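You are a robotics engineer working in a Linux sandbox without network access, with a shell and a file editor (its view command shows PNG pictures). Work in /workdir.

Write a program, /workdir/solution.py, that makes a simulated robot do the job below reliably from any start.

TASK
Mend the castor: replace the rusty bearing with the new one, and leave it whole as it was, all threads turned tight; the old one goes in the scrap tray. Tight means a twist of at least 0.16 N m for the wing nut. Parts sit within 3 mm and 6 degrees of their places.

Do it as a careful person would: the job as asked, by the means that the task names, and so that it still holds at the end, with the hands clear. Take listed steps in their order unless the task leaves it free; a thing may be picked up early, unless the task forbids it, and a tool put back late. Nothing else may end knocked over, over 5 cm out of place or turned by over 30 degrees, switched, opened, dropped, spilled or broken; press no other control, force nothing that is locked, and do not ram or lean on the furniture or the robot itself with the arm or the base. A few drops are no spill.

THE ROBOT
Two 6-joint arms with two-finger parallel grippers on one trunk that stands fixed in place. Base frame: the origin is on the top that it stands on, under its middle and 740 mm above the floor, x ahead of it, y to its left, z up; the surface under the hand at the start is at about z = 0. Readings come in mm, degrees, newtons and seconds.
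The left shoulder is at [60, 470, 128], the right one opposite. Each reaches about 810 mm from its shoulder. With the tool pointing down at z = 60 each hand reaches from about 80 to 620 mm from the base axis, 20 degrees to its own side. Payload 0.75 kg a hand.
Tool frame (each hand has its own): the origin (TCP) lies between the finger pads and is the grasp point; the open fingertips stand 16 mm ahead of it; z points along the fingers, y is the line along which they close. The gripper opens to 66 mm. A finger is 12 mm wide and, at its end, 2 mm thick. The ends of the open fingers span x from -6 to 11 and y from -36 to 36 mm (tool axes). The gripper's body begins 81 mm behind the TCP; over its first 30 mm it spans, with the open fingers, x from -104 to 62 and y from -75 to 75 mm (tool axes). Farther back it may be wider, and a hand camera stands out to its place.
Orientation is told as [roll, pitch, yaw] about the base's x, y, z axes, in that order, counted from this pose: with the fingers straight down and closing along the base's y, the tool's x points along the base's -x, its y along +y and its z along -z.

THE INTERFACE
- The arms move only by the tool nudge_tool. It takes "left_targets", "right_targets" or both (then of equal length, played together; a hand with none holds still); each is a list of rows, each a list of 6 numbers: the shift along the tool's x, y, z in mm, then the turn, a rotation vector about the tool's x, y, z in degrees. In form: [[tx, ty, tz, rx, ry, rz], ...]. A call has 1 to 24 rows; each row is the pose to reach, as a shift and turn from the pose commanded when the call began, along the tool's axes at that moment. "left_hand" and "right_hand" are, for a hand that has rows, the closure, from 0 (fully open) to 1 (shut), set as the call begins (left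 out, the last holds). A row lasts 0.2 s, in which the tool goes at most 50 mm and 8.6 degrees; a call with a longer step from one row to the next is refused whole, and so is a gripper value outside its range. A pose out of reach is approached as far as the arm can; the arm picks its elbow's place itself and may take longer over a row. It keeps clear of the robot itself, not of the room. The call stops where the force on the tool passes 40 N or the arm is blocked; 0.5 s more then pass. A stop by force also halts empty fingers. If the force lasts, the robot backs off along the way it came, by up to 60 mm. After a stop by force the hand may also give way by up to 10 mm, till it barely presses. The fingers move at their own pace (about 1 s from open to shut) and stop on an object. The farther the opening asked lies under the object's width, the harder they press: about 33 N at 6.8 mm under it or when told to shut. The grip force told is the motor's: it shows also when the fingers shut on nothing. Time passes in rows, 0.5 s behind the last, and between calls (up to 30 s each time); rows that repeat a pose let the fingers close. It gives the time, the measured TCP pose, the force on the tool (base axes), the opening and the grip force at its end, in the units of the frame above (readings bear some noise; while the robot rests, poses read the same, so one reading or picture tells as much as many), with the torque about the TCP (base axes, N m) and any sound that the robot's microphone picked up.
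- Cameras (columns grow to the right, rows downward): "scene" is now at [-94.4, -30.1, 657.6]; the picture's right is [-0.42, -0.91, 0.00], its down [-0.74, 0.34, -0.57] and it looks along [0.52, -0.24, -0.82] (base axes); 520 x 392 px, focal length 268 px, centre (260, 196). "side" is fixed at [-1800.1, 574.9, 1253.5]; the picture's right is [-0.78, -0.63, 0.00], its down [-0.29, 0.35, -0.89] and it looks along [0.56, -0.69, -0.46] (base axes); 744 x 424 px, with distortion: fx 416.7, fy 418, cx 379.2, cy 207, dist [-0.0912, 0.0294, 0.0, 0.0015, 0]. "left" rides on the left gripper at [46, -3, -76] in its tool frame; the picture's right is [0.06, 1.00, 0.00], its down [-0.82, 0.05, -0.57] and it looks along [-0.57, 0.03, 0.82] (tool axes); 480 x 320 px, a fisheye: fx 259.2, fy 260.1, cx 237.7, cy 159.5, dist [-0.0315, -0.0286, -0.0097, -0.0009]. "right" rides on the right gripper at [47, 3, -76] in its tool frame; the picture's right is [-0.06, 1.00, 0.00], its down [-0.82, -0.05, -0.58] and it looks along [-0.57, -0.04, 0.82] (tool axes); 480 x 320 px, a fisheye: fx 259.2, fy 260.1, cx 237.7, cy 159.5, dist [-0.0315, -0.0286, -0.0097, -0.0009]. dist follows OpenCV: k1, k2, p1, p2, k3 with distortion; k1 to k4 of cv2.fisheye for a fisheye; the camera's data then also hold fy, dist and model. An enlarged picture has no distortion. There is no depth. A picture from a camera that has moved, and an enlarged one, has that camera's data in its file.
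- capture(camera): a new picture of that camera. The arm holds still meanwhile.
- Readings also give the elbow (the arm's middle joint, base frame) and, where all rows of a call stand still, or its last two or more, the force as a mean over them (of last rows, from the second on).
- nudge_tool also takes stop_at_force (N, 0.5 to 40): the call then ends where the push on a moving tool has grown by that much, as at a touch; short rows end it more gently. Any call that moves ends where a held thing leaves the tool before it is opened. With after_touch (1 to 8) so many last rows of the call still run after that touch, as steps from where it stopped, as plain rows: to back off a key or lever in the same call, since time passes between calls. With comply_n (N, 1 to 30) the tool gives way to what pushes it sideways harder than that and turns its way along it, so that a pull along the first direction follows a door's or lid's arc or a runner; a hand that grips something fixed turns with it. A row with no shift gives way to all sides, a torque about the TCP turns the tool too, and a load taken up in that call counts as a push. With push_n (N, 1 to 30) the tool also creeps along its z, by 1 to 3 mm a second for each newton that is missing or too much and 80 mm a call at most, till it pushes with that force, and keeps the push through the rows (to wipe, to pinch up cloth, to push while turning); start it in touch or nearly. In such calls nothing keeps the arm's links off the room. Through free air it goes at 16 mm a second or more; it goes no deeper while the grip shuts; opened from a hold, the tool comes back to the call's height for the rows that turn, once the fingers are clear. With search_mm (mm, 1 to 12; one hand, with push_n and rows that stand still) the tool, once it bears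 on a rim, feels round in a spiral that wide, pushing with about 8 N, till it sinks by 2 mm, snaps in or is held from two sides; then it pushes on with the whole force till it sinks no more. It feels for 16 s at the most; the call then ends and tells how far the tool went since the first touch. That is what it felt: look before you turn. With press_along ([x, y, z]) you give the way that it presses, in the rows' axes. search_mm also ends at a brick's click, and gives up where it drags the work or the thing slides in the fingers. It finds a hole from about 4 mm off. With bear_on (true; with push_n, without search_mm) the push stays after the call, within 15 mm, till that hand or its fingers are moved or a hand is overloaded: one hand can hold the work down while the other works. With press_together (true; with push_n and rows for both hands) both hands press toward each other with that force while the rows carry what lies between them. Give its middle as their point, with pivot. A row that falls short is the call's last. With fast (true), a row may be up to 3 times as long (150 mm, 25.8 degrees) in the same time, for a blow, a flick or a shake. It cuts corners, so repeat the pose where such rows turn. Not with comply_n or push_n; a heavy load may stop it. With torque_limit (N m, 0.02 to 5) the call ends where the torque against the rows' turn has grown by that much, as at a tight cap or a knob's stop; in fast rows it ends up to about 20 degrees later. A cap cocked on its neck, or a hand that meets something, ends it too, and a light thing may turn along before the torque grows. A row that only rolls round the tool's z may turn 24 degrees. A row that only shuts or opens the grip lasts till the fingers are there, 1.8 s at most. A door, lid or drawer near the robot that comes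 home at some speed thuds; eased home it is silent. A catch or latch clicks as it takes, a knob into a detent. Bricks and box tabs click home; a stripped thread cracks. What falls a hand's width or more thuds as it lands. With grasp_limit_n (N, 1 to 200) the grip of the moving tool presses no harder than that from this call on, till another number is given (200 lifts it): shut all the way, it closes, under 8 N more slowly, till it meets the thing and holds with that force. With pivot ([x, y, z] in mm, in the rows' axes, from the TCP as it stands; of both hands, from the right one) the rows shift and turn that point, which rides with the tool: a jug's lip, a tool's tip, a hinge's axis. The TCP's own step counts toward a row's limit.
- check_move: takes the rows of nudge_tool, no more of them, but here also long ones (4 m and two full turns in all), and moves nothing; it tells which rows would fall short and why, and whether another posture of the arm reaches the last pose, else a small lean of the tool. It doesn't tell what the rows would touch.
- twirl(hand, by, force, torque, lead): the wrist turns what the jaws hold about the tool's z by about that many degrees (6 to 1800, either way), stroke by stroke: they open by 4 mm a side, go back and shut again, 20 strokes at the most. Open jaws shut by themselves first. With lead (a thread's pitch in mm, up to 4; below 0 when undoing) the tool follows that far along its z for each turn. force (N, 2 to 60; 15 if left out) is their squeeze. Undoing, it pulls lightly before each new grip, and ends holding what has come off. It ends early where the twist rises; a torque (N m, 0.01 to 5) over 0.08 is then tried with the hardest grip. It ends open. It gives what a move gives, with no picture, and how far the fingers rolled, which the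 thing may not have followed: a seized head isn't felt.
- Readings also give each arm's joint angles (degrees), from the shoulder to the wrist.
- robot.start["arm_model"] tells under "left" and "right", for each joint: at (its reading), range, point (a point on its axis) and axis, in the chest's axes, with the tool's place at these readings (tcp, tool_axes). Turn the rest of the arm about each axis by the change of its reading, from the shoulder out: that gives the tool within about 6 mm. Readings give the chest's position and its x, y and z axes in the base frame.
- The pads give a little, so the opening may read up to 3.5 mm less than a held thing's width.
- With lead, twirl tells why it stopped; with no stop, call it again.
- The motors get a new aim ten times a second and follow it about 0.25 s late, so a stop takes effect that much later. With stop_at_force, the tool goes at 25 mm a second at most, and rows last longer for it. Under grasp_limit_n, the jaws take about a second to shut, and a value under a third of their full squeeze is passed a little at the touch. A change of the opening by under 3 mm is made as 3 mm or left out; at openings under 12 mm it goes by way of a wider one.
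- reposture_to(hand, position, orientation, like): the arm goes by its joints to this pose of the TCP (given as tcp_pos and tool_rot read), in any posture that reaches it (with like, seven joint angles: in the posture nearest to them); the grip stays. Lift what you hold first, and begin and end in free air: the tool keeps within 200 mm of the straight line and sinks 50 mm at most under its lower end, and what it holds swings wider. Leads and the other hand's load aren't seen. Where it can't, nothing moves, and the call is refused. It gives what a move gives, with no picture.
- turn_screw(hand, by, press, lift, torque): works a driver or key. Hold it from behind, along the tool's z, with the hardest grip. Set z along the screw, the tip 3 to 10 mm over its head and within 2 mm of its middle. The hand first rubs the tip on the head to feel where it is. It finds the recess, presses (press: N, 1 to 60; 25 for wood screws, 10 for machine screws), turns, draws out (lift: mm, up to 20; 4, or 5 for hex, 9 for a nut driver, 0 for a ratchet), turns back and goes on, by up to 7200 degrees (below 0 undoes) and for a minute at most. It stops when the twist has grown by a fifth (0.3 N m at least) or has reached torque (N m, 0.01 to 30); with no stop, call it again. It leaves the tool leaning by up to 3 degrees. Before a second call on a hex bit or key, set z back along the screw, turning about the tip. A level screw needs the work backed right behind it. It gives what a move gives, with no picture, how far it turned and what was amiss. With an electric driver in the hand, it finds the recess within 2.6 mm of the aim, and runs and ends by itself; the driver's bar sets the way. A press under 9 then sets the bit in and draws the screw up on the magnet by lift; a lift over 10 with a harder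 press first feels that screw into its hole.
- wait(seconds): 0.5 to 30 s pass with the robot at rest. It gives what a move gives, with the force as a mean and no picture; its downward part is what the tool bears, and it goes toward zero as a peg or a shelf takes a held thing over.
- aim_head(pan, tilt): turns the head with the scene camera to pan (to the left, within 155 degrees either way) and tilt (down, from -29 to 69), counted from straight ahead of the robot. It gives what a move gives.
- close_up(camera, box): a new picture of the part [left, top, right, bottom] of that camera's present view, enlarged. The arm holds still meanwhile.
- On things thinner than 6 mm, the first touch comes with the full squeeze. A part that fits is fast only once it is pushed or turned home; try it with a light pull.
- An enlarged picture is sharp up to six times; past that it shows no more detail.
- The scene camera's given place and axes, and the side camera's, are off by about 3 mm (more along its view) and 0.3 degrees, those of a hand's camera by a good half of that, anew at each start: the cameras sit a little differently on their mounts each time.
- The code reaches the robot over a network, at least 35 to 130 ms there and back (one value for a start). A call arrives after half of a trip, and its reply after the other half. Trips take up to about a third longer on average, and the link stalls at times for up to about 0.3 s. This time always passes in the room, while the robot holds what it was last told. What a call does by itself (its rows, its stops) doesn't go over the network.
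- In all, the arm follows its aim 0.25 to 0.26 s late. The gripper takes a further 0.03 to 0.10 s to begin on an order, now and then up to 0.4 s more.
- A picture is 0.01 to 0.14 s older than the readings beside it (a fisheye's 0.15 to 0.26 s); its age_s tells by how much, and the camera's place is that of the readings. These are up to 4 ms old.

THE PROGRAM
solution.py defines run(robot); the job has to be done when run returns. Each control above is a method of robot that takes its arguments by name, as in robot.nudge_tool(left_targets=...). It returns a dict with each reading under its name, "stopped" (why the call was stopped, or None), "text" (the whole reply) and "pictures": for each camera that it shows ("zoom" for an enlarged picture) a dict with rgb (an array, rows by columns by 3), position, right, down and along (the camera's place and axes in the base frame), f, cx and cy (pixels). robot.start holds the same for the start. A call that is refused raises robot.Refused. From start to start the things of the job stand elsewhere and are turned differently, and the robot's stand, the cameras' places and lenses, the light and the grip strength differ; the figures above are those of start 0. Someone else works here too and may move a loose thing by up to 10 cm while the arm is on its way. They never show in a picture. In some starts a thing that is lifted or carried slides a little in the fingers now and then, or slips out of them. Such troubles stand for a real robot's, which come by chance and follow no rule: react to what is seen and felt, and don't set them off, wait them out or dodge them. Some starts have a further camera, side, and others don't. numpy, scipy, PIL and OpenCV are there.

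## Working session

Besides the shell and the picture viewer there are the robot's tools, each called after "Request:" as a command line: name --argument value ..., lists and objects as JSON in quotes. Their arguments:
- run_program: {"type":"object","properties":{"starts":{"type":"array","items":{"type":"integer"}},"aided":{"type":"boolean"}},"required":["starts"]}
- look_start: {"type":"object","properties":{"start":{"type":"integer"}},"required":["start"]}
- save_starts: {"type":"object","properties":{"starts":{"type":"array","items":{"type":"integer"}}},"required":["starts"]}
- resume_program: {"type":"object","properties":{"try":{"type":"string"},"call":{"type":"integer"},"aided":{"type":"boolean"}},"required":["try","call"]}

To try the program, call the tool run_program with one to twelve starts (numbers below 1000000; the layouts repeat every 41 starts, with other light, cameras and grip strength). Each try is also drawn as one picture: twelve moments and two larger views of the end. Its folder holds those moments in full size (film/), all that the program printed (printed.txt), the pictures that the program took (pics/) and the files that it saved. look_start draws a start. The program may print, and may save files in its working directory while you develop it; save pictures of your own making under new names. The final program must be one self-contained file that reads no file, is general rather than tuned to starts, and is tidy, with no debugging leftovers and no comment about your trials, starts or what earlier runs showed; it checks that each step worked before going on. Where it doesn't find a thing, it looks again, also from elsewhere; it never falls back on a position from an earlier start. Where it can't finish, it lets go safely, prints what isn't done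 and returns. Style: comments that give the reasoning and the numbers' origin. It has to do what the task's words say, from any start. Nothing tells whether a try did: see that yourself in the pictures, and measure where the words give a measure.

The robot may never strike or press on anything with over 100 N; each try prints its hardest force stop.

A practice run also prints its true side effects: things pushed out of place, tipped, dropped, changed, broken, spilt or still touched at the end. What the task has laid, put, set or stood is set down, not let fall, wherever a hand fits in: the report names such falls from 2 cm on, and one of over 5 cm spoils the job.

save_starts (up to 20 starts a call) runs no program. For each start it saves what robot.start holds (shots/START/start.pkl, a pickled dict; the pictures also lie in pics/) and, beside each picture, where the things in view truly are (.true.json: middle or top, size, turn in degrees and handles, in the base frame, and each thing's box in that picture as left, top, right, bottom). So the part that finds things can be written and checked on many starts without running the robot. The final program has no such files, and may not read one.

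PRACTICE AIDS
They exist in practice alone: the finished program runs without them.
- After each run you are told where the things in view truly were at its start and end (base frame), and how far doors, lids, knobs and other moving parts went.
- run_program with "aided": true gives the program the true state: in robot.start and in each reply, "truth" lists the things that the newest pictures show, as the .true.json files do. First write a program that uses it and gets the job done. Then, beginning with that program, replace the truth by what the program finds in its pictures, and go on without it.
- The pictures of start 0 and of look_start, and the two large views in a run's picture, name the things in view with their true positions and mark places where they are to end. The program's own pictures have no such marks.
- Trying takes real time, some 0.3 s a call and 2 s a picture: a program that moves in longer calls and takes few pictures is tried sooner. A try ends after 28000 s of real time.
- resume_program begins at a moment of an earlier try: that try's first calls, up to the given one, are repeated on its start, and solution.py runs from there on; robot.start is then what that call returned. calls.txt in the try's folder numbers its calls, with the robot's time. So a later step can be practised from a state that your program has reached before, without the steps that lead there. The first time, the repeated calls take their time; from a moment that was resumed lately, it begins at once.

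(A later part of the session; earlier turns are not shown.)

```bash
cd /workdir; cat > /workdir/t1.py <<'E'
import json,pickle,glob
for s in range(60):
    T={}
    for f in glob.glob(f'shots/{s}/pics/*.true.json'):
        for t in json.load(open(f))['things']: T[t['name']]=t
    d=pickle.load(open(f'shots/{s}/start.pkl','rb'))
    g=lambda n:(T[n].get('centre',T[n].get('top'))[:2],T[n]['yaw']) if n in T else None
    print(s,len(d['pictures']),'C',g('wing nut'),'B',g('new bearing'),'T',g('castor scrap'),'L',g('leaflet'),'f',d['pictures']['scene']['f'],[n for n in T if n not in ('wing nut','new bearing','castor scrap','leaflet','top race','dust cover','steel sleeve','red bumper','thick washer','rusty bearing','scrap tray') and 'tile' not in n and 'pump' not in n and n not in('valve ball','screw collar','draining block')])
E
python3 t1.py
python3 - <<'E'
from PIL import Image
for k in range(3):
    M=Image.new('RGB',(520*4,392*3))
    for i in range(12):
        M.paste(Image.open(f'/workdir/shots/{k*12+i}/pics/000_scene.png'),(520*(i%4),392*(i//4)))
    M.save(f'/tmp/m{k}.png')
E
```

```text
0 4 C ([300.0, -30.0], -90.0) B ([234.0, -193.0], 34.0) T ([280.0, -330.0], -90.0) L None f 268.4 []
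1 4 C ([350.0, 70.0], -90.0) B ([126.0, -77.0], 18.0) T ([330.0, -230.0], -90.0) L None f 257.6 []
2 4 C ([350.0, 70.0], -90.0) B ([378.0, -104.0], 12.0) T ([232.0, -83.0], 68.0) L None f 244.1 []
3 4 C ([350.0, 70.0], -90.0) B ([170.0, -10.0], 173.0) T ([293.0, -207.0], 140.0) L None f 248.0 []
4 4 C ([400.0, 70.0], -90.0) B ([242.0, -70.0], 57.0) T ([380.0, -230.0], -90.0) L ([601.0, -261.0], -100.0) f 212.3 []
5 4 C ([300.0, -30.0], -90.0) B ([301.0, -219.0], 149.0) T ([128.0, -183.0], -123.0) L None f 199.8 []
6 4 C ([350.0, 70.0], -90.0) B ([217.0, 66.0], 87.0) T ([198.0, -42.0], 97.0) L ([530.0, -251.0], -110.0) f 199.9 []
7 4 C ([350.0, 70.0], -90.0) B ([295.0, -99.0], 19.0) T ([330.0, -230.0], -90.0) L None f 254.6 []
8 4 C ([350.0, 70.0], -90.0) B ([231.0, 91.0], -177.0) T ([330.0, -230.0], -90.0) L None f 240.8 []
9 4 C ([400.0, 70.0], -90.0) B ([246.0, 31.0], 128.0) T ([287.0, -211.0], 179.0) L ([573.0, -265.0], -96.0) f 233.1 []
10 4 C ([350.0, 70.0], -90.0) B ([243.0, 62.0], -71.0) T ([311.0, -158.0], 107.0) L ([555.0, -249.0], -85.0) f 270.2 []
11 4 C ([350.0, 20.0], -90.0) B ([191.0, -237.0], 100.0) T ([315.0, -187.0], -175.0) L None f 210.7 []
12 4 C ([300.0, 20.0], -90.0) B ([136.0, -169.0], 174.0) T ([302.0, -206.0], 121.0) L None f 211.1 []
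13 4 C ([350.0, 70.0], -90.0) B ([116.0, 50.0], 70.0) T ([330.0, -230.0], -90.0) L None f 196.8 []
14 4 C ([300.0, 20.0], -90.0) B ([184.0, -38.0], 144.0) T ([280.0, -280.0], -90.0) L ([514.0, -363.0], -90.0) f 217.3 []
15 4 C ([300.0, 20.0], -90.0) B ([154.0, -48.0], 122.0) T ([280.0, -280.0], -90.0) L None f 216.3 []
16 4 C ([300.0, 70.0], -90.0) B ([178.0, -24.0], -37.0) T ([177.0, -197.0], 62.0) L ([470.0, -234.0], -98.0) f 217.8 []
17 4 C ([350.0, -30.0], -90.0) B ([275.0, -222.0], 163.0) T ([330.0, -330.0], -90.0) L None f 197.4 []
18 4 C ([350.0, 70.0], -90.0) B ([223.0, 47.0], -89.0) T ([247.0, -207.0], -46.0) L ([568.0, -199.0], -89.0) f 243.0 []
19 4 C ([350.0, 70.0], -90.0) B ([213.0, -17.0], -177.0) T ([330.0, -230.0], -90.0) L None f 195.4 []
20 4 C ([400.0, 70.0], -90.0) B ([183.0, -54.0], 91.0) T ([380.0, -230.0], -90.0) L None f 261.1 []
21 4 C ([300.0, 20.0], -90.0) B ([266.0, -150.0], 5.0) T ([127.0, -191.0], -39.0) L None f 211.4 []
22 4 C ([350.0, 70.0], -90.0) B ([251.0, -108.0], -120.0) T ([330.0, -230.0], -90.0) L ([558.0, -277.0], -90.0) f 217.8 []
23 4 C ([300.0, 70.0], -90.0) B ([212.0, -82.0], -143.0) T ([280.0, -230.0], -90.0) L None f 205.4 []
24 4 C ([350.0, 70.0], -90.0) B ([213.0, 66.0], -55.0) T ([330.0, -230.0], -90.0) L None f 221.3 []
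25 4 C ([350.0, 70.0], -90.0) B ([224.0, 113.0], 144.0) T ([196.0, -149.0], -92.0) L ([512.0, -315.0], -109.0) f 232.9 []
26 4 C ([350.0, 70.0], -90.0) B ([206.0, 17.0], 40.0) T ([330.0, -230.0], -90.0) L None f 235.1 []
27 4 C ([350.0, 20.0], -90.0) B ([264.0, -87.0], -35.0) T ([216.0, -242.0], -173.0) L None f 210.0 []
28 4 C ([400.0, 70.0], -90.0) B ([295.0, -66.0], 89.0) T ([380.0, -230.0], -90.0) L None f 244.7 []
29 4 C ([300.0, 20.0], -90.0) B ([170.0, -83.0], -152.0) T ([280.0, -280.0], -90.0) L ([494.0, -266.0], -89.0) f 222.1 []
30 4 C ([350.0, 70.0], -90.0) B ([496.0, 33.0], 175.0) T ([218.0, -66.0], 42.0) L ([531.0, -303.0], -109.0) f 193.8 []
31 4 C ([350.0, 70.0], -90.0) B ([436.0, 76.0], 11.0) T ([290.0, -212.0], 103.0) L None f 209.2 []
32 4 C ([400.0, 70.0], -90.0) B ([273.0, -2.0], 10.0) T ([262.0, -145.0], 1.0) L None f 220.5 []
33 4 C ([350.0, -30.0], -90.0) B ([217.0, -128.0], 154.0) T ([280.0, -271.0], -34.0) L None f 266.5 []
34 4 C ([350.0, 70.0], -90.0) B ([199.0, -21.0], -154.0) T ([330.0, -230.0], -90.0) L None f 251.2 []
35 4 C ([400.0, 70.0], -90.0) B ([434.0, -119.0], -35.0) T ([380.0, -230.0], -90.0) L None f 196.7 []
36 4 C ([300.0, 70.0], -90.0) B ([190.0, -96.0], -14.0) T ([280.0, -230.0], -90.0) L None f 216.6 []
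37 4 C ([350.0, 70.0], -90.0) B ([462.0, 69.0], -108.0) T ([330.0, -230.0], -90.0) L None f 255.6 []
38 4 C ([350.0, 70.0], -90.0) B ([375.0, -115.0], -116.0) T ([239.0, -205.0], -104.0) L None f 231.1 []
39 4 C ([350.0, 70.0], -90.0) B ([162.0, -35.0], 15.0) T ([330.0, -230.0], -90.0) L None f 246.6 []
40 4 C ([300.0, 20.0], -90.0) B ([48.0, -116.0], 149.0) T ([280.0, -280.0], -90.0) L ([505.0, -167.0], -85.0) f 233.6 []
41 4 C ([300.0, -30.0], -90.0) B ([234.0, -193.0], 34.0) T ([280.0, -330.0], -90.0) L None f 247.1 []
42 4 C ([350.0, 70.0], -90.0) B ([126.0, -77.0], 18.0) T ([330.0, -230.0], -90.0) L None f 216.3 []
43 4 C ([350.0, 70.0], -90.0) B ([378.0, -104.0], 12.0) T ([232.0, -83.0], 68.0) L None f 264.4 []
44 4 C ([350.0, 70.0], -90.0) B ([170.0, -10.0], 173.0) T ([293.0, -207.0], 140.0) L None f 211.6 []
45 4 C ([400.0, 70.0], -90.0) B ([242.0, -70.0], 57.0) T ([380.0, -230.0], -90.0) L None f 246.7 []
46 4 C ([300.0, -30.0], -90.0) B ([301.0, -219.0], 149.0) T ([128.0, -183.0], -123.0) L None f 239.9 []
47 4 C ([350.0, 70.0], -90.0) B ([217.0, 66.0], 87.0) T ([198.0, -42.0], 97.0) L None f 203.9 []
48 4 C ([350.0, 70.0], -90.0) B ([295.0, -99.0], 19.0) T ([330.0, -230.0], -90.0) L None f 267.8 []
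49 4 C ([350.0, 70.0], -90.0) B ([231.0, 91.0], -177.0) T ([330.0, -230.0], -90.0) L ([551.0, -301.0], -101.0) f 235.2 []
50 4 C ([400.0, 70.0], -90.0) B ([246.0, 31.0], 128.0) T ([287.0, -211.0], 179.0) L None f 251.5 []
51 4 C ([350.0, 70.0], -90.0) B ([243.0, 62.0], -71.0) T ([311.0, -158.0], 107.0) L ([555.0, -249.0], -85.0) f 229.0 []
52 4 C ([350.0, 20.0], -90.0) B ([191.0, -236.0], 100.0) T ([315.0, -187.0], -175.0) L None f 248.1 []
53 4 C ([300.0, 20.0], -90.0) B ([136.0, -169.0], 174.0) T ([302.0, -206.0], 121.0) L None f 205.8 []
54 4 C ([350.0, 70.0], -90.0) B ([116.0, 50.0], 70.0) T ([330.0, -230.0], -90.0) L None f 221.2 []
55 4 C ([300.0, 20.0], -90.0) B ([184.0, -38.0], 145.0) T ([280.0, -280.0], -90.0) L None f 220.3 []
56 4 C ([300.0, 20.0], -90.0) B ([154.0, -48.0], 122.0) T ([280.0, -280.0], -90.0) L None f 241.8 []
57 4 C ([300.0, 70.0], -90.0) B ([178.0, -24.0], -37.0) T ([177.0, -197.0], 62.0) L ([470.0, -234.0], -98.0) f 241.7 []
58 4 C ([350.0, -30.0], -90.0) B ([275.0, -222.0], 163.0) T ([330.0, -330.0], -90.0) L None f 208.1 []
59 4 C ([350.0, 70.0], -90.0) B ([223.0, 47.0], -89.0) T ([247.0, -207.0], -46.0) L ([568.0, -199.0], -89.0) f 225.0 []
```

View /tmp/m0.png

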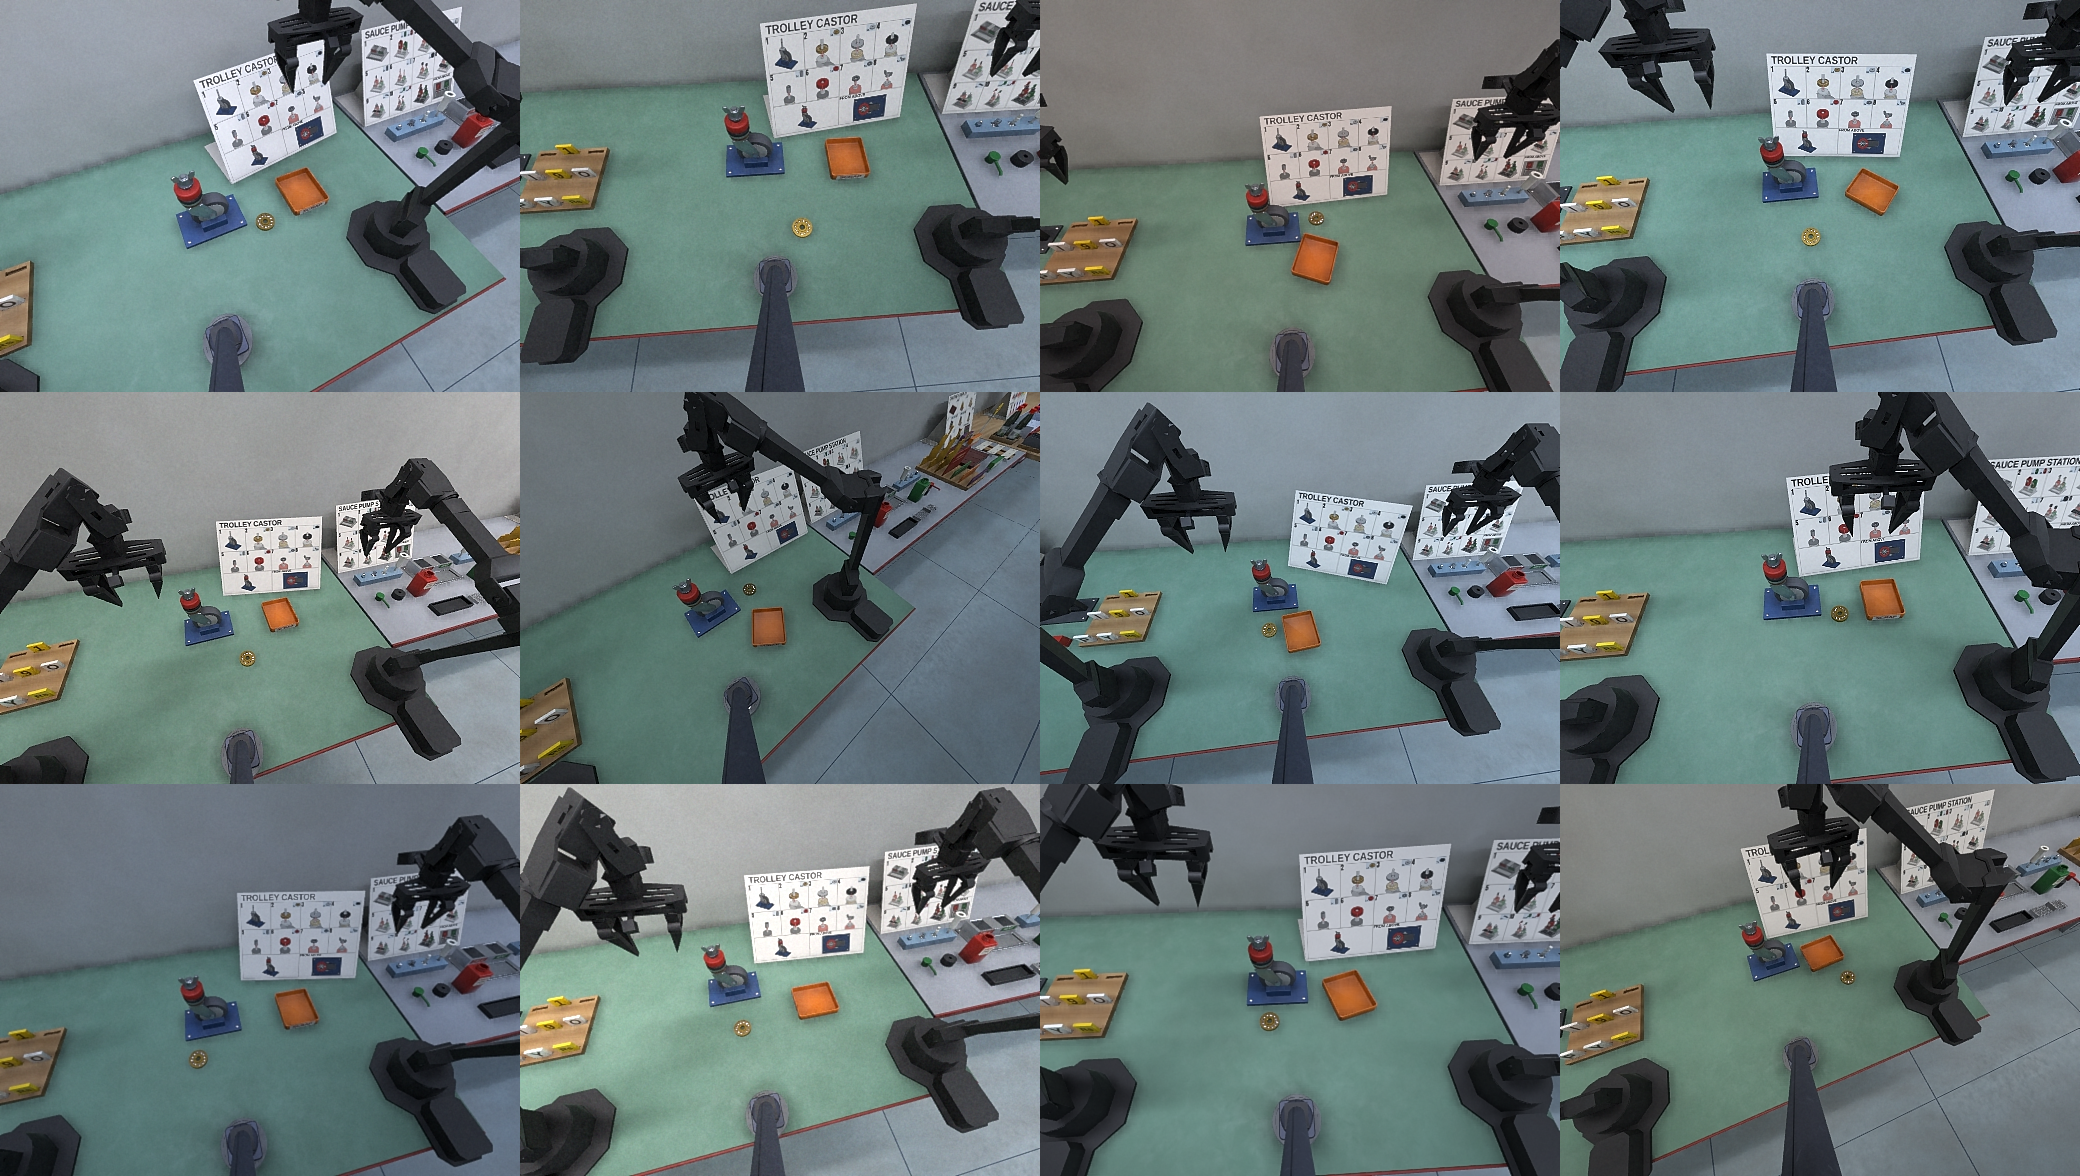

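```bash
cd /workdir; cat > solution.py <<'E'
import numpy as np
from PIL import Image
def run(robot):
    print(robot.start.keys())
    print([a for a in dir(robot) if not a.startswith('_')])
    def cu(name,box):
        r=robot.close_up(camera='scene',box=box)
        p=r['pictures']['zoom']
        print(name,r['clock'] if 'clock' in r else None,{k:(v if k!='rgb' else v.shape) for k,v in p.items()}, r.keys())
        Image.fromarray(p['rgb']).save(name+'.png')
    cu('leaf',[240,0,400,140])
    cu('leaf1',[240,15,320,80])
    cu('leaf2',[320,10,400,75])
    cu('leaf3',[240,65,320,140])
    cu('leaf4',[315,60,400,135])
    cu('castor',[185,95,275,185])
    cu('castor2',[195,100,240,160])
    cu('bearing',[262,208,302,248])
    cu('tray',[295,130,365,190])
E
```

```text
(no output)
```

Request:
run_program --starts '[1]' --aided true

```text
start 1: the program ran to its end; ended at 2 s after 9 calls; force stops 0; side effects: none; picture: runs/004_start1/film.png
truly, at the start (base frame, mm): new bearing middle [126.0, -77.0, 5.0], turned 18.0 degrees; top race middle [350.0, 70.0, 141.0], turned -90.0 degrees; dust cover middle [350.0, 70.0, 151.0], turned -90.0 degrees; steel sleeve middle [350.0, 70.0, 172.0], turned -90.0 degrees; red bumper middle [350.0, 70.0, 168.0], turned -90.0 degrees; thick washer middle [350.0, 70.0, 190.0], turned -90.0 degrees; wing nut middle [350.0, 70.0, 206.0], turned -90.0 degrees; rusty bearing middle [350.0, 70.0, 133.0], turned -90.0 degrees; castor scrap top [330.0, -230.0, 4.0], turned -90.0 degrees; letter o tile middle [320.0, 515.0, 29.0], turned -90.0 degrees; rupee tile middle [235.0, 515.0, 29.0], turned -90.0 degrees; figure nine tile middle [320.0, 585.0, 29.0], turned -90.0 degrees; letter y tile middle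 [235.0, 585.0, 29.0], turned -90.0 degrees; figure one tile middle [405.0, 585.0, 29.0], turned -90.0 degrees; tile stand middle [320.0, 585.0, 8.0], turned -90.0 degrees; letter i tile middle [320.0, 655.0, 29.0], turned -90.0 degrees
truly, at the end (base frame, mm): new bearing middle [126.0, -77.0, 5.0], turned 18.0 degrees; top race middle [350.0, 70.0, 141.0], turned -90.0 degrees; dust cover middle [350.0, 70.0, 151.0], turned -90.0 degrees; steel sleeve middle [350.0, 70.0, 172.0], turned -90.0 degrees; red bumper middle [350.0, 70.0, 168.0], turned -90.0 degrees; thick washer middle [350.0, 70.0, 190.0], turned -90.0 degrees; wing nut middle [350.0, 70.0, 206.0], turned -90.0 degrees; rusty bearing middle [350.0, 70.0, 133.0], turned -90.0 degrees; castor scrap top [330.0, -230.0, 4.0], turned -90.0 degrees; letter o tile middle [320.0, 515.0, 29.0], turned -90.0 degrees; rupee tile middle [235.0, 515.0, 29.0], turned -90.0 degrees; figure nine tile middle [320.0, 585.0, 29.0], turned -90.0 degrees; letter y tile middle [235.0, 585.0, 29.0], turned -90.0 degrees; figure one tile middle [405.0, 585.0, 29.0], turned -90.0 degrees; tile stand middle [320.0, 585.0, 8.0], turned -90.0 degrees; letter i tile middle [320.0, 655.0, 29.0], turned -90.0 degrees
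-0.0672, -0.9977,  0.    ]), 'down': array([-0.8907,  0.06  , -0.4507]), 'along': array([ 0.4497, -0.0303, -0.8927]), 'f': 1553.4, 'cx': -343.1, 'cy': 1121.7, 'age_s': 0.028, 'rgb': (392, 520, 3)} dict_keys(['stopped', 'text', '6.03 times; it has an f, cx and cy of its own', 'truth', 'pictures'])
leaf3 None {'position': array([-97.3,  -4.2, 648. ]), 'right': array([-0.0672, -0.9977,  0.    ]), 'down': array([-0.8907,  0.06  , -0.4507]), 'along': array([ 0.4497, -0.0303, -0.8927]), 'f': 1346.3, 'cx': 155.5, 'cy': 684.7, 'age_s': 0.016, 'rgb': (392, 520, 3)} dict_keys(['stopped', 'text', '5.23 times; it has an f, cx and cy of its own', 'truth', 'pictures'])
leaf4 None {'position': array([-97.3,  -4.2, 648. ]), 'right': array([-0.0672, -0.9977,  0.    ]), 'down': array([-0.8907,  0.06  , -0.4507]), 'along': array([ 0.4497, -0.0303, -0.8927]), 'f': 1346.3, 'cx': -249.6, 'cy': 710.8, 'age_s': 0.014, 'rgb': (392, 520, 3)} dict_keys(['stopped', 'text', '5.23 times; it has an f, cx and cy of its own', 'truth', 'pictures'])
castor None {'position': array([-97.3,  -4.2, 648. ]), 'right': array([-0.0672, -0.9977,  0.    ]), 'down': array([-0.8907,  0.06  , -0.4507]), 'along': array([ 0.4497, -0.0303, -0.8927]), 'f': 1121.9, 'cx': 390.7, 'cy': 439.9, 'age_s': 0.044, 'rgb': (392, 520, 3)} dict_keys(['stopped', 'text', '4.36 times; it has an f, cx and cy of its own', 'truth', 'pictures'])
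castor2 None {'position': array([-97.3,  -4.2, 648. ]), 'right': array([-0.0672, -0.9977,  0.    ]), 'down': array([-0.8907,  0.06  , -0.4507]), 'along': array([ 0.4497, -0.0303, -0.8927]), 'f': 1682.8, 'cx': 537.7, 'cy': 627.2, 'age_s': 0.019, 'rgb': (392, 520, 3)} dict_keys(['stopped', 'text', '6.53 times; it has an f, cx and cy of its own', 'truth', 'pictures'])
bearing None {'position': array([-97.3,  -4.2, 648. ]), 'right': array([-0.0672, -0.9977,  0.    ]), 'down': array([-0.8907,  0.06  , -0.4507]), 'along': array([ 0.4497, -0.0303, -0.8927]), 'f': 2524.3, 'cx': 44.4, 'cy': -117.6, 'age_s': 0.016, 'rgb': (392, 520, 3)} dict_keys(['stopped', 'text', '9.80 times; it has an f, cx and cy of its own', 'truth', 'pictures'])
tray None {'position': array([-97.3,  -4.2, 648. ]), 'right': array([-0.0672, -0.9977,  0.    ]), 'down': array([-0.8907,  0.06  , -0.4507]), 'along': array([ 0.4497, -0.0303, -0.8927]), 'f': 1682.8, 'cx': -197.3, 'cy': 431.2, 'age_s': 0.038, 'rgb': (392, 520, 3)} dict_keys(['stopped', 'text', '6.53 times; it has an f, cx and cy of its own', 'truth', 'pictures'])
```

```bash
cd /workdir; ls -R runs | head -50; head -c 1500 runs/004_start1/printed.txt; cat runs/004_start1/calls.txt; cat > mont.py <<'E'
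import sys
from PIL import Image
out=sys.argv[1]; n=int(sys.argv[2]); fs=sys.argv[3:]
ims=[Image.open(f).convert('RGB') for f in fs]
w=max(i.width for i in ims);h=max(i.height for i in ims)
M=Image.new('RGB',(w*n,h*((len(ims)+n-1)//n)))
for k,i in enumerate(ims): M.paste(i,(w*(k%n),h*(k//n)))
M.save(out)
E
cd runs/004_start1; python3 ../../mont.py /tmp/a.png 3 $(find . -name 'leaf*.png' -o -name 'castor*.png' -o -name 'bearing.png' -o -name 'tray.png' | sort)
```

```text
runs:
004_start1

runs/004_start1:
bearing.png
calls.txt
castor.png
castor2.png
film
film.png
leaf.png
leaf1.png
leaf2.png
leaf3.png
leaf4.png
pics
printed.txt
solution.py
tray.png

runs/004_start1/film:
00_0s.png
01_0s.png
02_0s.png
03_0s.png
04_0s.png
05_0s.png
06_2s.png
07_2s.png
08_2s.png
09_2s.png
10_2s.png
11_2s.png

runs/004_start1/pics:
000_left.json
000_left.png
000_right.json
000_right.png
000_scene.json
000_scene.png
000_side.json
000_side.png
001_zoom.json
001_zoom.png
002_zoom.json
002_zoom.png
003_zoom.json
003_zoom.png
004_zoom.json
dict_keys(['stopped', 'text', 'clock', 'left_tcp_pos', 'left_tool_rot', 'left_contact_force', 'left_ft_torque', 'left_finger_gap', 'left_gripper_force', 'left_joint angles', 'left_elbow', 'right_tcp_pos', 'right_tool_rot', 'right_contact_force', 'right_ft_torque', 'right_finger_gap', 'right_gripper_force', 'right_joint angles', 'right_elbow', 'chest position', 'chest axes', 'head pan, tilt', 'truth', 'pictures', 'arm_model'])
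['Refused', 'start']
leaf None {'position': array([-97.3,  -4.2, 648. ]), 'right': array([-0.0672, -0.9977,  0.    ]), 'down': array([-0.8907,  0.06  , -0.4507]), 'along': array([ 0.4497, -0.0303, -0.8927]), 'f': 721.2, 'cx': 92.0, 'cy': 548.8, 'age_s': 0.03, 'rgb': (392, 520, 3)} dict_keys(['stopped', 'text', '2.80 times; it has an f, cx and cy of its own', 'truth', 'pictures'])
leaf1 None {'position': array([-97.3,  -4.2, 648. ]), 'right': array([-0.0672, -0.9977,  0.    ]), 'down': array([-0.8907,  0.06  , -0.4507]), 'along': array([ 0.4497, -0.0303, -0.8927]), 'f': 1553.4, 'cx': 139.4, 'cy': 1091.6, 'age_s': 0.041, 'rgb': (392, 520, 3)} dict_keys(['stopped', 'text', '6.03 times; it has an f, cx and cy of its own', 'truth', 'pictures'])
leaf2 None {'position': array([-97.3,  -4.2, 648. ]), 'right': array([-0.0672, -0.9977,  0.    ]), 'down': array([-0.8907,  0.06  , -0.4507]), 'along': array([ 0.4497, -0.0303, -0.8927]), 'f': 1553.4, 'cx': -343.1, 'cy': 1121.7, 'age_s': 0.028, 'rgb': (392, 520, 3)} dict_keys(['stopped', 'text', '6.03 times; it has an 1 0.1 s close_up
2 0.3 s close_up
3 0.5 s close_up
4 0.7 s close_up
5 1.0 s close_up
6 1.2 s close_up
7 1.4 s close_up
8 1.7 s close_up
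9 2.1 s close_up
```

View /tmp/a.png

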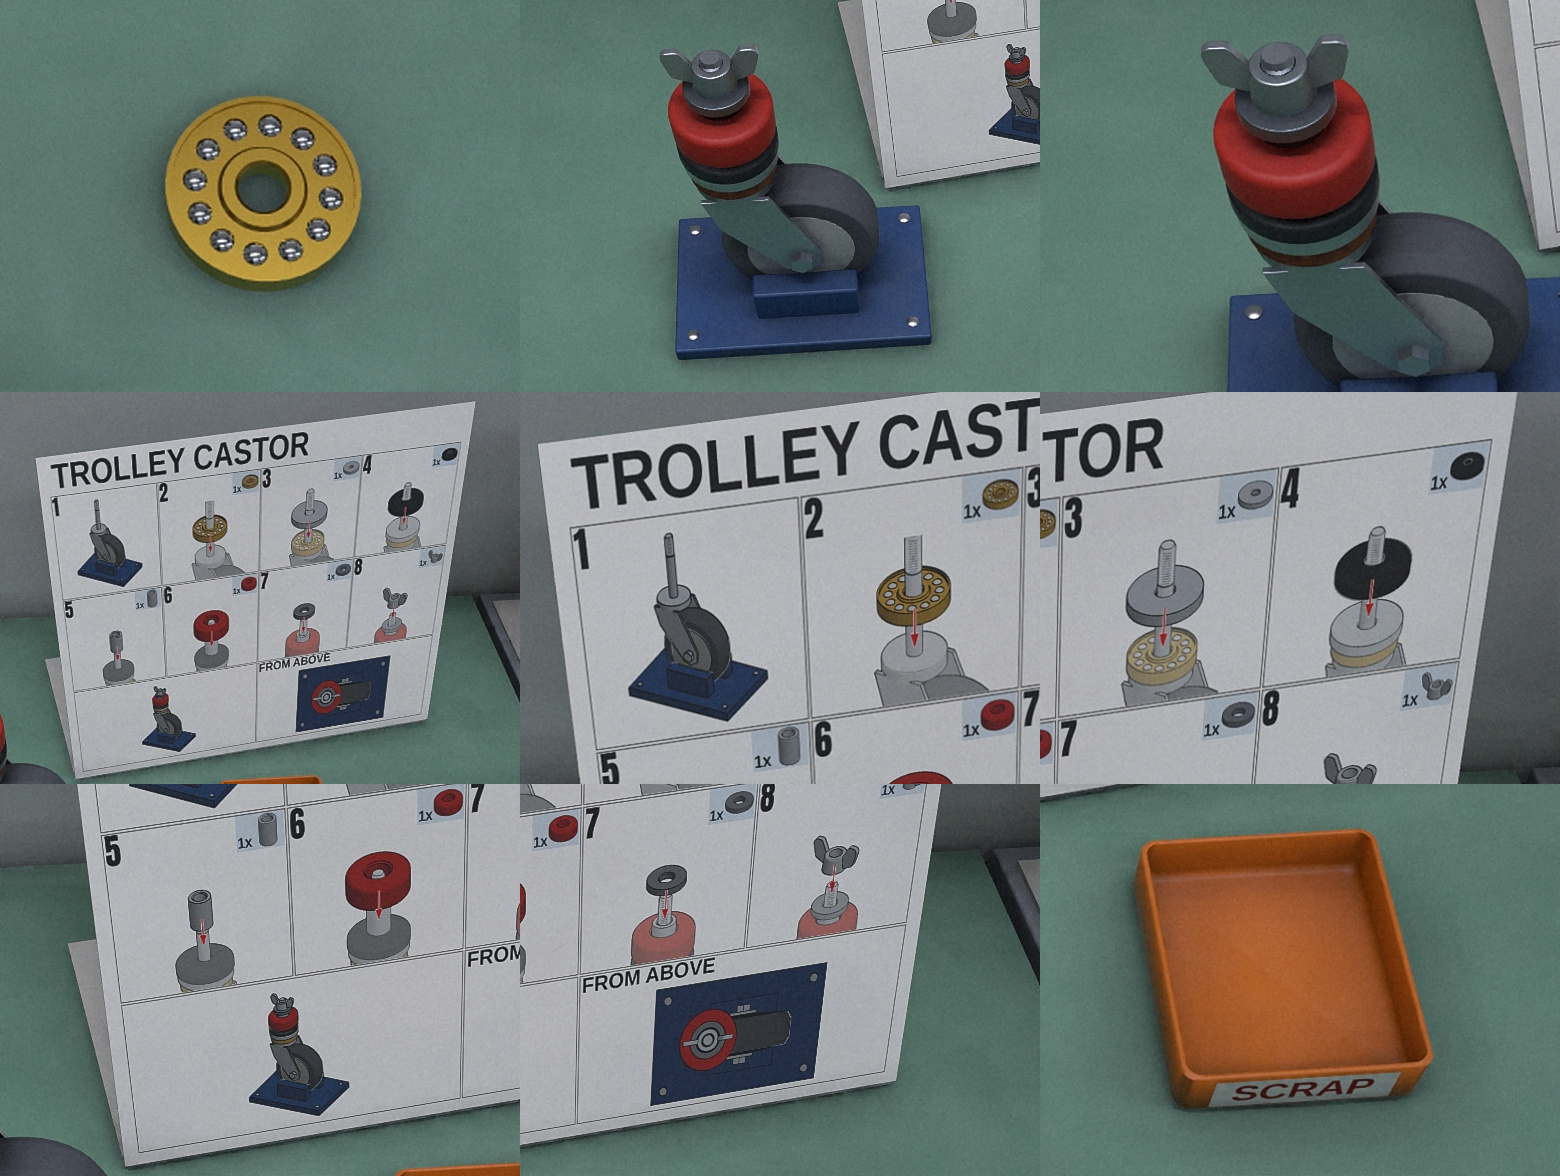

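```bash
mkdir -p /workdir/dev; cd /workdir/dev; cat > base.py <<'E'
import numpy as np, cv2, pickle, time
from scipy.spatial.transform import Rotation as Rot
np.set_printoptions(precision=1,suppress=True,linewidth=160)
R0=np.diag([-1.,1.,-1.])
SH={'left':np.array([60.,470,128]),'right':np.array([60.,-470,128])}
def rpy2R(r): return Rot.from_euler('xyz',r,degrees=True).as_matrix()@R0
def R2rpy(R): return Rot.from_matrix(R@R0.T).as_euler('xyz',degrees=True)
def lean_R(side,p,lean,spin=0):
    az=np.degrees(np.arctan2(p[1]-SH[side][1],p[0]-SH[side][0]))
    return rpy2R([0,-lean,az])@Rot.from_euler('z',spin,degrees=True).as_matrix()
class Bot:
    def __init__(s,robot):
        s.r=robot; s.st=dict(robot.start); s.log=[]; s.n=0
    def call(s,name,**k):
        t=time.time()
        o=getattr(s.r,name)(**k); s.n+=1
        s.st.update({a:b for a,b in o.items() if a!='pictures'}); s.last=o; s.dt=time.time()-t
        return o
    def pose(s,h): return np.array(s.st[h+'_tcp_pos'],float),rpy2R(s.st[h+'_tool_rot'])
    def shift(s,h,dp,dR=None,step=30,astep=6,hold=0,grip=None,**k):
        p,R=s.pose(h)
        t=R.T@np.asarray(dp,float); w=np.zeros(3) if dR is None else R.T@Rot.from_matrix(dR).as_rotvec(degrees=True)
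        n=int(max(1,np.ceil(np.linalg.norm(t)/step),np.ceil(np.linalg.norm(w)/astep)))
        rows=[list(map(float,np.r_[t,w]*(i+1)/n)) for i in range(n)]
        rows+= [rows[-1]]*hold
        if grip is not None: k[h+'_hand']=grip
        return s.call('nudge_tool',**{h+'_targets':rows},**k)
    def goto(s,h,p,R,it=2,**k):
        for i in range(it):
            p0,Rm=s.pose(h)
            o=s.shift(h,np.asarray(p)-p0,R@Rm.T,**k)
            p0,Rm=s.pose(h)
            print('  goto err',p0-p,Rot.from_matrix(Rm@R.T).as_rotvec(degrees=True),o['stopped'],'F',s.st[h+'_contact_force'],'t',s.st['clock'],'real %.1f'%s.dt,list(o.get('pictures',{})))
        return o
    def keep(s,tag,o,cam):
        p=o['pictures'][cam]
        s.log.append(dict(tag=tag,pic=dict(p),st={k:v for k,v in s.st.items() if k not in('arm_model','text')}))
        return p
    def cap(s,cam,tag=''): return s.keep(tag+':'+cam,s.call('capture',camera=cam),cam)
    def zoom(s,cam,box,tag=''): return s.keep(tag+':z'+cam,s.call('close_up',camera=cam,box=[float(b) for b in box]),'zoom')
    def save(s): pickle.dump(s.log,open('log.pkl','wb'))
    def thing(s,name):
        for t in s.truths():
            if t['name']==name: return t
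    def truths(s):
        t=s.st.get('truth',[])
        return t['things'] if isinstance(t,dict) else t
E
cat > e1.py <<'E'
def run(robot):
    b=Bot(robot); h='left'
    print(type(b.st['truth']), str(b.st['truth'])[:300])
    C=np.array(b.thing('wing nut')['centre'][:2]); 
    u=C-SH[h][:2]; u/=np.linalg.norm(u); u=np.r_[u,0]
    c=np.r_[C,0]
    for z in (215,235,250,270):
        p,R=b.pose(h); T=c+[0,0,z]; Rt=lean_R(h,T,0)
        o=b.call('check_move',left_targets=[list(np.r_[R.T@(T-p),R.T@Rot.from_matrix(Rt@R.T).as_rotvec(degrees=True)])])
        print(z,o['text'])
    for lean,z,back in ((30,280,0),(30,250,0),(30,200,70),(10,265,0),(0,245,0),(45,280,0)):
        T=c+[0,0,z]-u*back
        print('lean',lean,z,back)
        if back: b.goto(h,c+[0,0,255]-u*back,lean_R(h,T,lean),it=1)
        o=b.goto(h,T,lean_R(h,T,lean),it=3)
        print(b.st['left_joint angles'])
        b.cap(h,f'l{lean}_{z}'); print('real',b.dt)
        b.zoom(h,[120,80,360,240],f'l{lean}_{z}'); print('real',b.dt)
        b.cap('scene',f'l{lean}_{z}')
        if back: b.goto(h,c+[0,0,265]-u*back,lean_R(h,T,lean),it=1)
    print(o['text'])
    b.save()
E
cat base.py e1.py > ../solution.py
cat > show.py <<'E'
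import sys,pickle,re
from PIL import Image,ImageDraw
L=pickle.load(open(sys.argv[1]+'/log.pkl','rb')); pat=sys.argv[2]; n=int(sys.argv[3]) if len(sys.argv)>3 else 3
S=[(i,e) for i,e in enumerate(L) if re.search(pat,f"{i}#"+e['tag'])]
w=max(e['pic']['rgb'].shape[1] for i,e in S);h=max(e['pic']['rgb'].shape[0] for i,e in S)
M=Image.new('RGB',(w*n,h*((len(S)+n-1)//n)))
for k,(i,e) in enumerate(S):
    im=Image.fromarray(e['pic']['rgb']); ImageDraw.Draw(im).text((3,3),f"{i} {e['tag']}",fill=(255,255,0)); M.paste(im,(w*(k%n),h*(k//n)))
M.save('/tmp/a.png')
E
```

```text
(no output)
```

Request:
run_program --starts '[1]' --aided true

```text
start 1: the program ran to its end; ended at 25 s after 42 calls; force stops 0; side effects: none; picture: runs/005_start1/film.png
truly, at the start (base frame, mm): new bearing middle [126.0, -77.0, 5.0], turned 18.0 degrees; top race middle [350.0, 70.0, 141.0], turned -90.0 degrees; dust cover middle [350.0, 70.0, 151.0], turned -90.0 degrees; steel sleeve middle [350.0, 70.0, 172.0], turned -90.0 degrees; red bumper middle [350.0, 70.0, 168.0], turned -90.0 degrees; thick washer middle [350.0, 70.0, 190.0], turned -90.0 degrees; wing nut middle [350.0, 70.0, 206.0], turned -90.0 degrees; rusty bearing middle [350.0, 70.0, 133.0], turned -90.0 degrees; castor scrap top [330.0, -230.0, 4.0], turned -90.0 degrees; letter o tile middle [320.0, 515.0, 29.0], turned -90.0 degrees; rupee tile middle [235.0, 515.0, 29.0], turned -90.0 degrees; figure nine tile middle [320.0, 585.0, 29.0], turned -90.0 degrees; letter y tile middle [235.0, 585.0, 29.0], turned -90.0 degrees; figure one tile middle [405.0, 585.0, 29.0], turned -90.0 degrees; tile stand middle [320.0, 585.0, 8.0], turned -90.0 degrees; letter i tile middle [320.0, 655.0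, 29.0], turned -90.0 degrees
truly, at the end (base frame, mm): new bearing middle [126.0, -77.0, 5.0], turned 18.0 degrees; top race middle [350.0, 70.0, 141.0], turned -90.0 degrees; dust cover middle [350.0, 70.0, 151.0], turned -90.0 degrees; steel sleeve middle [350.0, 70.0, 172.0], turned -90.0 degrees; red bumper middle [350.0, 70.0, 168.0], turned -90.0 degrees; thick washer middle [350.0, 70.0, 190.0], turned -90.0 degrees; wing nut middle [350.0, 70.0, 206.0], turned -90.0 degrees; rusty bearing middle [350.0, 70.0, 133.0], turned -90.0 degrees; castor scrap top [330.0, -230.0, 4.0], turned -90.0 degrees; green pump head middle [277.0, -660.0, 14.0], turned -90.0 degrees; pump spring middle [410.0, -705.0, 34.0], turned -90.0 degrees; scrap tray middle [330.0, -230.0, 14.0], turned -90.0 degrees; leaflet middle [551.0, -216.0, 133.0], turned -82.0 degrees; screw collar middle [290.0, -745.0, 14.0], turned -90.0 degrees; draining block middle [410.0, -735.0, 20.0], turned -90.0 degrees; pump plunger middle [410.0, -760.0, 41.0], turned -90.0 degrees
0.0, 83.0, 0.0, 60.7, -0.1]
real 0.5773694515228271
real 0.4427773952484131
lean 30 200 70
  goto err [1.7 1.2 5.1] [-0.6 -0.3  0.7] None F [6.3, -6.7, 4.1] t 10.0 real 0.6 []
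  goto err [0.9 1.5 7.2] [-0.8 -0.5  0.6] None F [0.5, -0.9, 3.9] t 11.2 real 0.6 []
  goto err [-0.   0.9 -0.3] [-0.2 -0.   0.1] None F [0.2, -0.2, 4.1] t 12.0 real 0.4 []
  goto err [-1.3  0.3 -4.5] [ 0.6  0.1 -0.3] None F [-2.8, 5.5, -1.9] t 12.8 real 0.4 []
[54.3, -5.3, 0.0, 107.4, -0.3, 48.6, -0.1]
real 0.7390527725219727
real 0.60797119140625
  goto err [-0.  -1.4 -9. ] [ 1.2  0.7 -0.1] None F [-0.3, -0.2, -5.2] t 14.4 real 0.7 []
lean 10 265 0
  goto err [-3.6 -0.6  9.8] [-0.8 -0.4 -0.2] None F [-8.8, 11.1, -8.7] t 16.1 real 0.8 []
  goto err [ 1.  -0.9  5.9] [-0.7 -0.5 -0.1] None F [1.0, -1.2, 4.7] t 16.9 real 0.4 []
  goto err [ 0.9 -0.8  0.1] [-0.2 -0.2 -0.1] None F [0.6, -1.4, 3.7] t 17.7 real 0.4 []
[54.0, 22.6, 0.0, 52.0, 0.0, 95.1, -0.2]
real 0.5689980983734131
real 0.6094138622283936
lean 0 245 0
  goto err [-0.9  1.4 -5. ] [ 0.5  0.4 -0.1] None F [-10.7, 13.9, -8.5] t 19.0 real 0.5 []
  goto err [ 0.1 -0.4 -0.4] [ 0.4  0.3 -0.1] None F [-9.3, 11.3, -7.3] t 19.8 real 0.4 []
  goto err [ 0.7 -1.6 -0.3] [ 0.1  0.1 -0.1] None F [1.8, -3.6, 2.4] t 20.7 real 0.4 []
[54.1, 32.5, 0.0, 39.0, 0.0, 108.6, -0.2]
real 0.5752835273742676
real 0.6127920150756836
lean 45 280 0
  goto err [ 2.4  2.2 -4.8] [0.4 0.3 0.5] None F [7.4, -7.9, 2.9] t 23.3 real 1.2 []
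  goto err [ 0.8  2.1 -3.2] [ 0.3 -0.1  0.3] None F [4.6, -4.3, -1.3] t 24.1 real 0.4 []
  goto err [ 0.   1.1 -2. ] [0.2 0.  0.2] None F [-0.5, 1.5, -4.9] t 24.9 real 0.4 []
[54.1, -1.4, 0.0, 93.2, -0.4, 43.4, 0.3]
real 0.5962245464324951
real 0.5378270149230957
clock: 24.9
left_tcp_pos: [350.0, 71.1, 278.0]
left_tool_rot: [0.2, -44.8, -54.0]
left_contact_force: [-0.5, 1.5, -4.9]
left_ft_torque: [-0.1, -0.09, 0.01]
left_finger_gap: 66.0
left_gripper_force: 0.0
left_joint angles: [54.1, -1.4, 0.0, 93.2, -0.4, 43.4, 0.3]
left_elbow: [91.0, 428.0, 429.0]
right_tcp_pos: [300.6, -469.9, 324.1]
right_tool_rot: [-0.3, 0.7, -0.1]
right_contact_force: [0.7, -0.7, 0.5]
right_ft_torque: [0.03, 0.04, 0.03]
right_finger_gap: 66.0
right_gripper_force: 0.0
right_joint angles: [0.2, -19.1, 0.0, 91.0, -0.3, 108.9, 0.1]
right_elbow: [18.1, -470.0, 431.1]
left joints allow a turn about the tool's z of: [170.0, -170.0]
chest position: [-0.1, -0.1, 128.0]
chest axes: [[1.0, 0.0, 0.0], [0.0, 1.0, 0.0], [0.0, 0.0, 1.0]]
head pan, tilt: [-3.9, 63.2]
```

```bash
cd /workdir; head -c 2500 runs/005_start1/printed.txt; python3 dev/show.py runs/005_start1 '.' 3
```

```text
<class 'list'> [{'name': 'new bearing', 'centre': [126.0, -77.0, 5.0], 'size': [52.0, 52.0, 9.0], 'yaw': 18.0, 'tilt': 0, 'foot_top_z': [0.0, 9.0]}, {'name': 'top race', 'centre': [350.0, 70.0, 141.0], 'size': [56.0, 56.0, 8.0], 'yaw': -90.0, 'tilt': 0, 'foot_top_z': [137.0, 145.0]}, {'name': 'dust cover', 'centre
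215 every row is in reach
235 every row is in reach
250 every row is in reach
270 every row is in reach
lean 30 280 0
  goto err [-1.   3.6 -6.8] [1.4 0.5 0.5] None F [-6.2, 8.0, -5.3] t 3.8 real 1.7 []
  goto err [ 1.  -0.9 -1. ] [ 0.2 -0.3 -0.2] None F [-4.2, 5.4, -3.8] t 4.6 real 0.4 []
  goto err [ 0.9 -1.  -0.3] [ 0.2 -0.3 -0.2] None F [-5.0, 7.8, -6.3] t 5.4 real 0.4 []
[54.1, 7.4, 0.0, 76.0, -0.3, 66.7, -0.2]
real 0.683396577835083
real 0.4409623146057129
lean 30 250 0
  goto err [-0.2 -4.1  0.6] [-0.3  0.2 -0.3] None F [5.4, -7.8, 3.3] t 6.6 real 0.4 []
  goto err [-0.8 -1.7 -3.6] [ 0.2  0.2 -0.3] None F [7.5, -9.7, 3.9] t 7.5 real 0.5 []
  goto err [-0.7  0.9 -2.5] [ 0.2  0.2 -0.1] None F [4.0, -6.8, 0.1] t 8.4 real 0.7 []
[54.1, 6.7, 0.0, 83.0, 0.0, 60.7, -0.1]
real 0.5773694515228271
real 0.4427773952484131
lean 30 200 70
  goto err [1.7 1.2 5.1] [-0.6 -0.3  0.7] None F [6.3, -6.7, 4.1] t 10.0 real 0.6 []
  goto err [0.9 1.5 7.2] [-0.8 -0.5  0.6] None F [0.5, -0.9, 3.9] t 11.2 real 0.6 []
  goto err [-0.   0.9 -0.3] [-0.2 -0.   0.1] None F [0.2, -0.2, 4.1] t 12.0 real 0.4 []
  goto err [-1.3  0.3 -4.5] [ 0.6  0.1 -0.3] None F [-2.8, 5.5, -1.9] t 12.8 real 0.4 []
[54.3, -5.3, 0.0, 107.4, -0.3, 48.6, -0.1]
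real 0.7390527725219727
real 0.60797119140625
  goto err [-0.  -1.4 -9. ] [ 1.2  0.7 -0.1] None F [-0.3, -0.2, -5.2] t 14.4 real 0.7 []
lean 10 265 0
  goto err [-3.6 -0.6  9.8] [-0.8 -0.4 -0.2] None F [-8.8, 11.1, -8.7] t 16.1 real 0.8 []
  goto err [ 1.  -0.9  5.9] [-0.7 -0.5 -0.1] None F [1.0, -1.2, 4.7] t 16.9 real 0.4 []
  goto err [ 0.9 -0.8  0.1] [-0.2 -0.2 -0.1] None F [0.6, -1.4, 3.7] t 17.7 real 0.4 []
[54.0, 22.6, 0.0, 52.0, 0.0, 95.1, -0.2]
real 0.5689980983734131
real 0.6094138622283936
lean 0 245 0
  goto err [-0.9  1.4 -5. ] [ 0.5  0.4 -0.1] None F [-10.7, 13.9, -8.5] t 19.0 real 0.5 []
  goto err [ 0.1 -0.4 -0.4] [ 0.4  0.3 -0.1] None F [-9.3, 11.3, -7.3] t 19.8 real 0.4 []
  goto err [ 0.7 -1.6 -0.3] [ 0.1  0.1 -0.1] None F [1.8, -3.6, 2.4] t 20.7 real 0.4 []
[54.1, 32.5, 0.0, 39.0, 0.0, 108.6, -0.2]
real 0.5752835273742676
real 0.6127920150756836
lean 45 280 0
  goto err [ 2.4  2.2 -4.8] [0.4 0.3 0.5] None F [7.4, -7.
```

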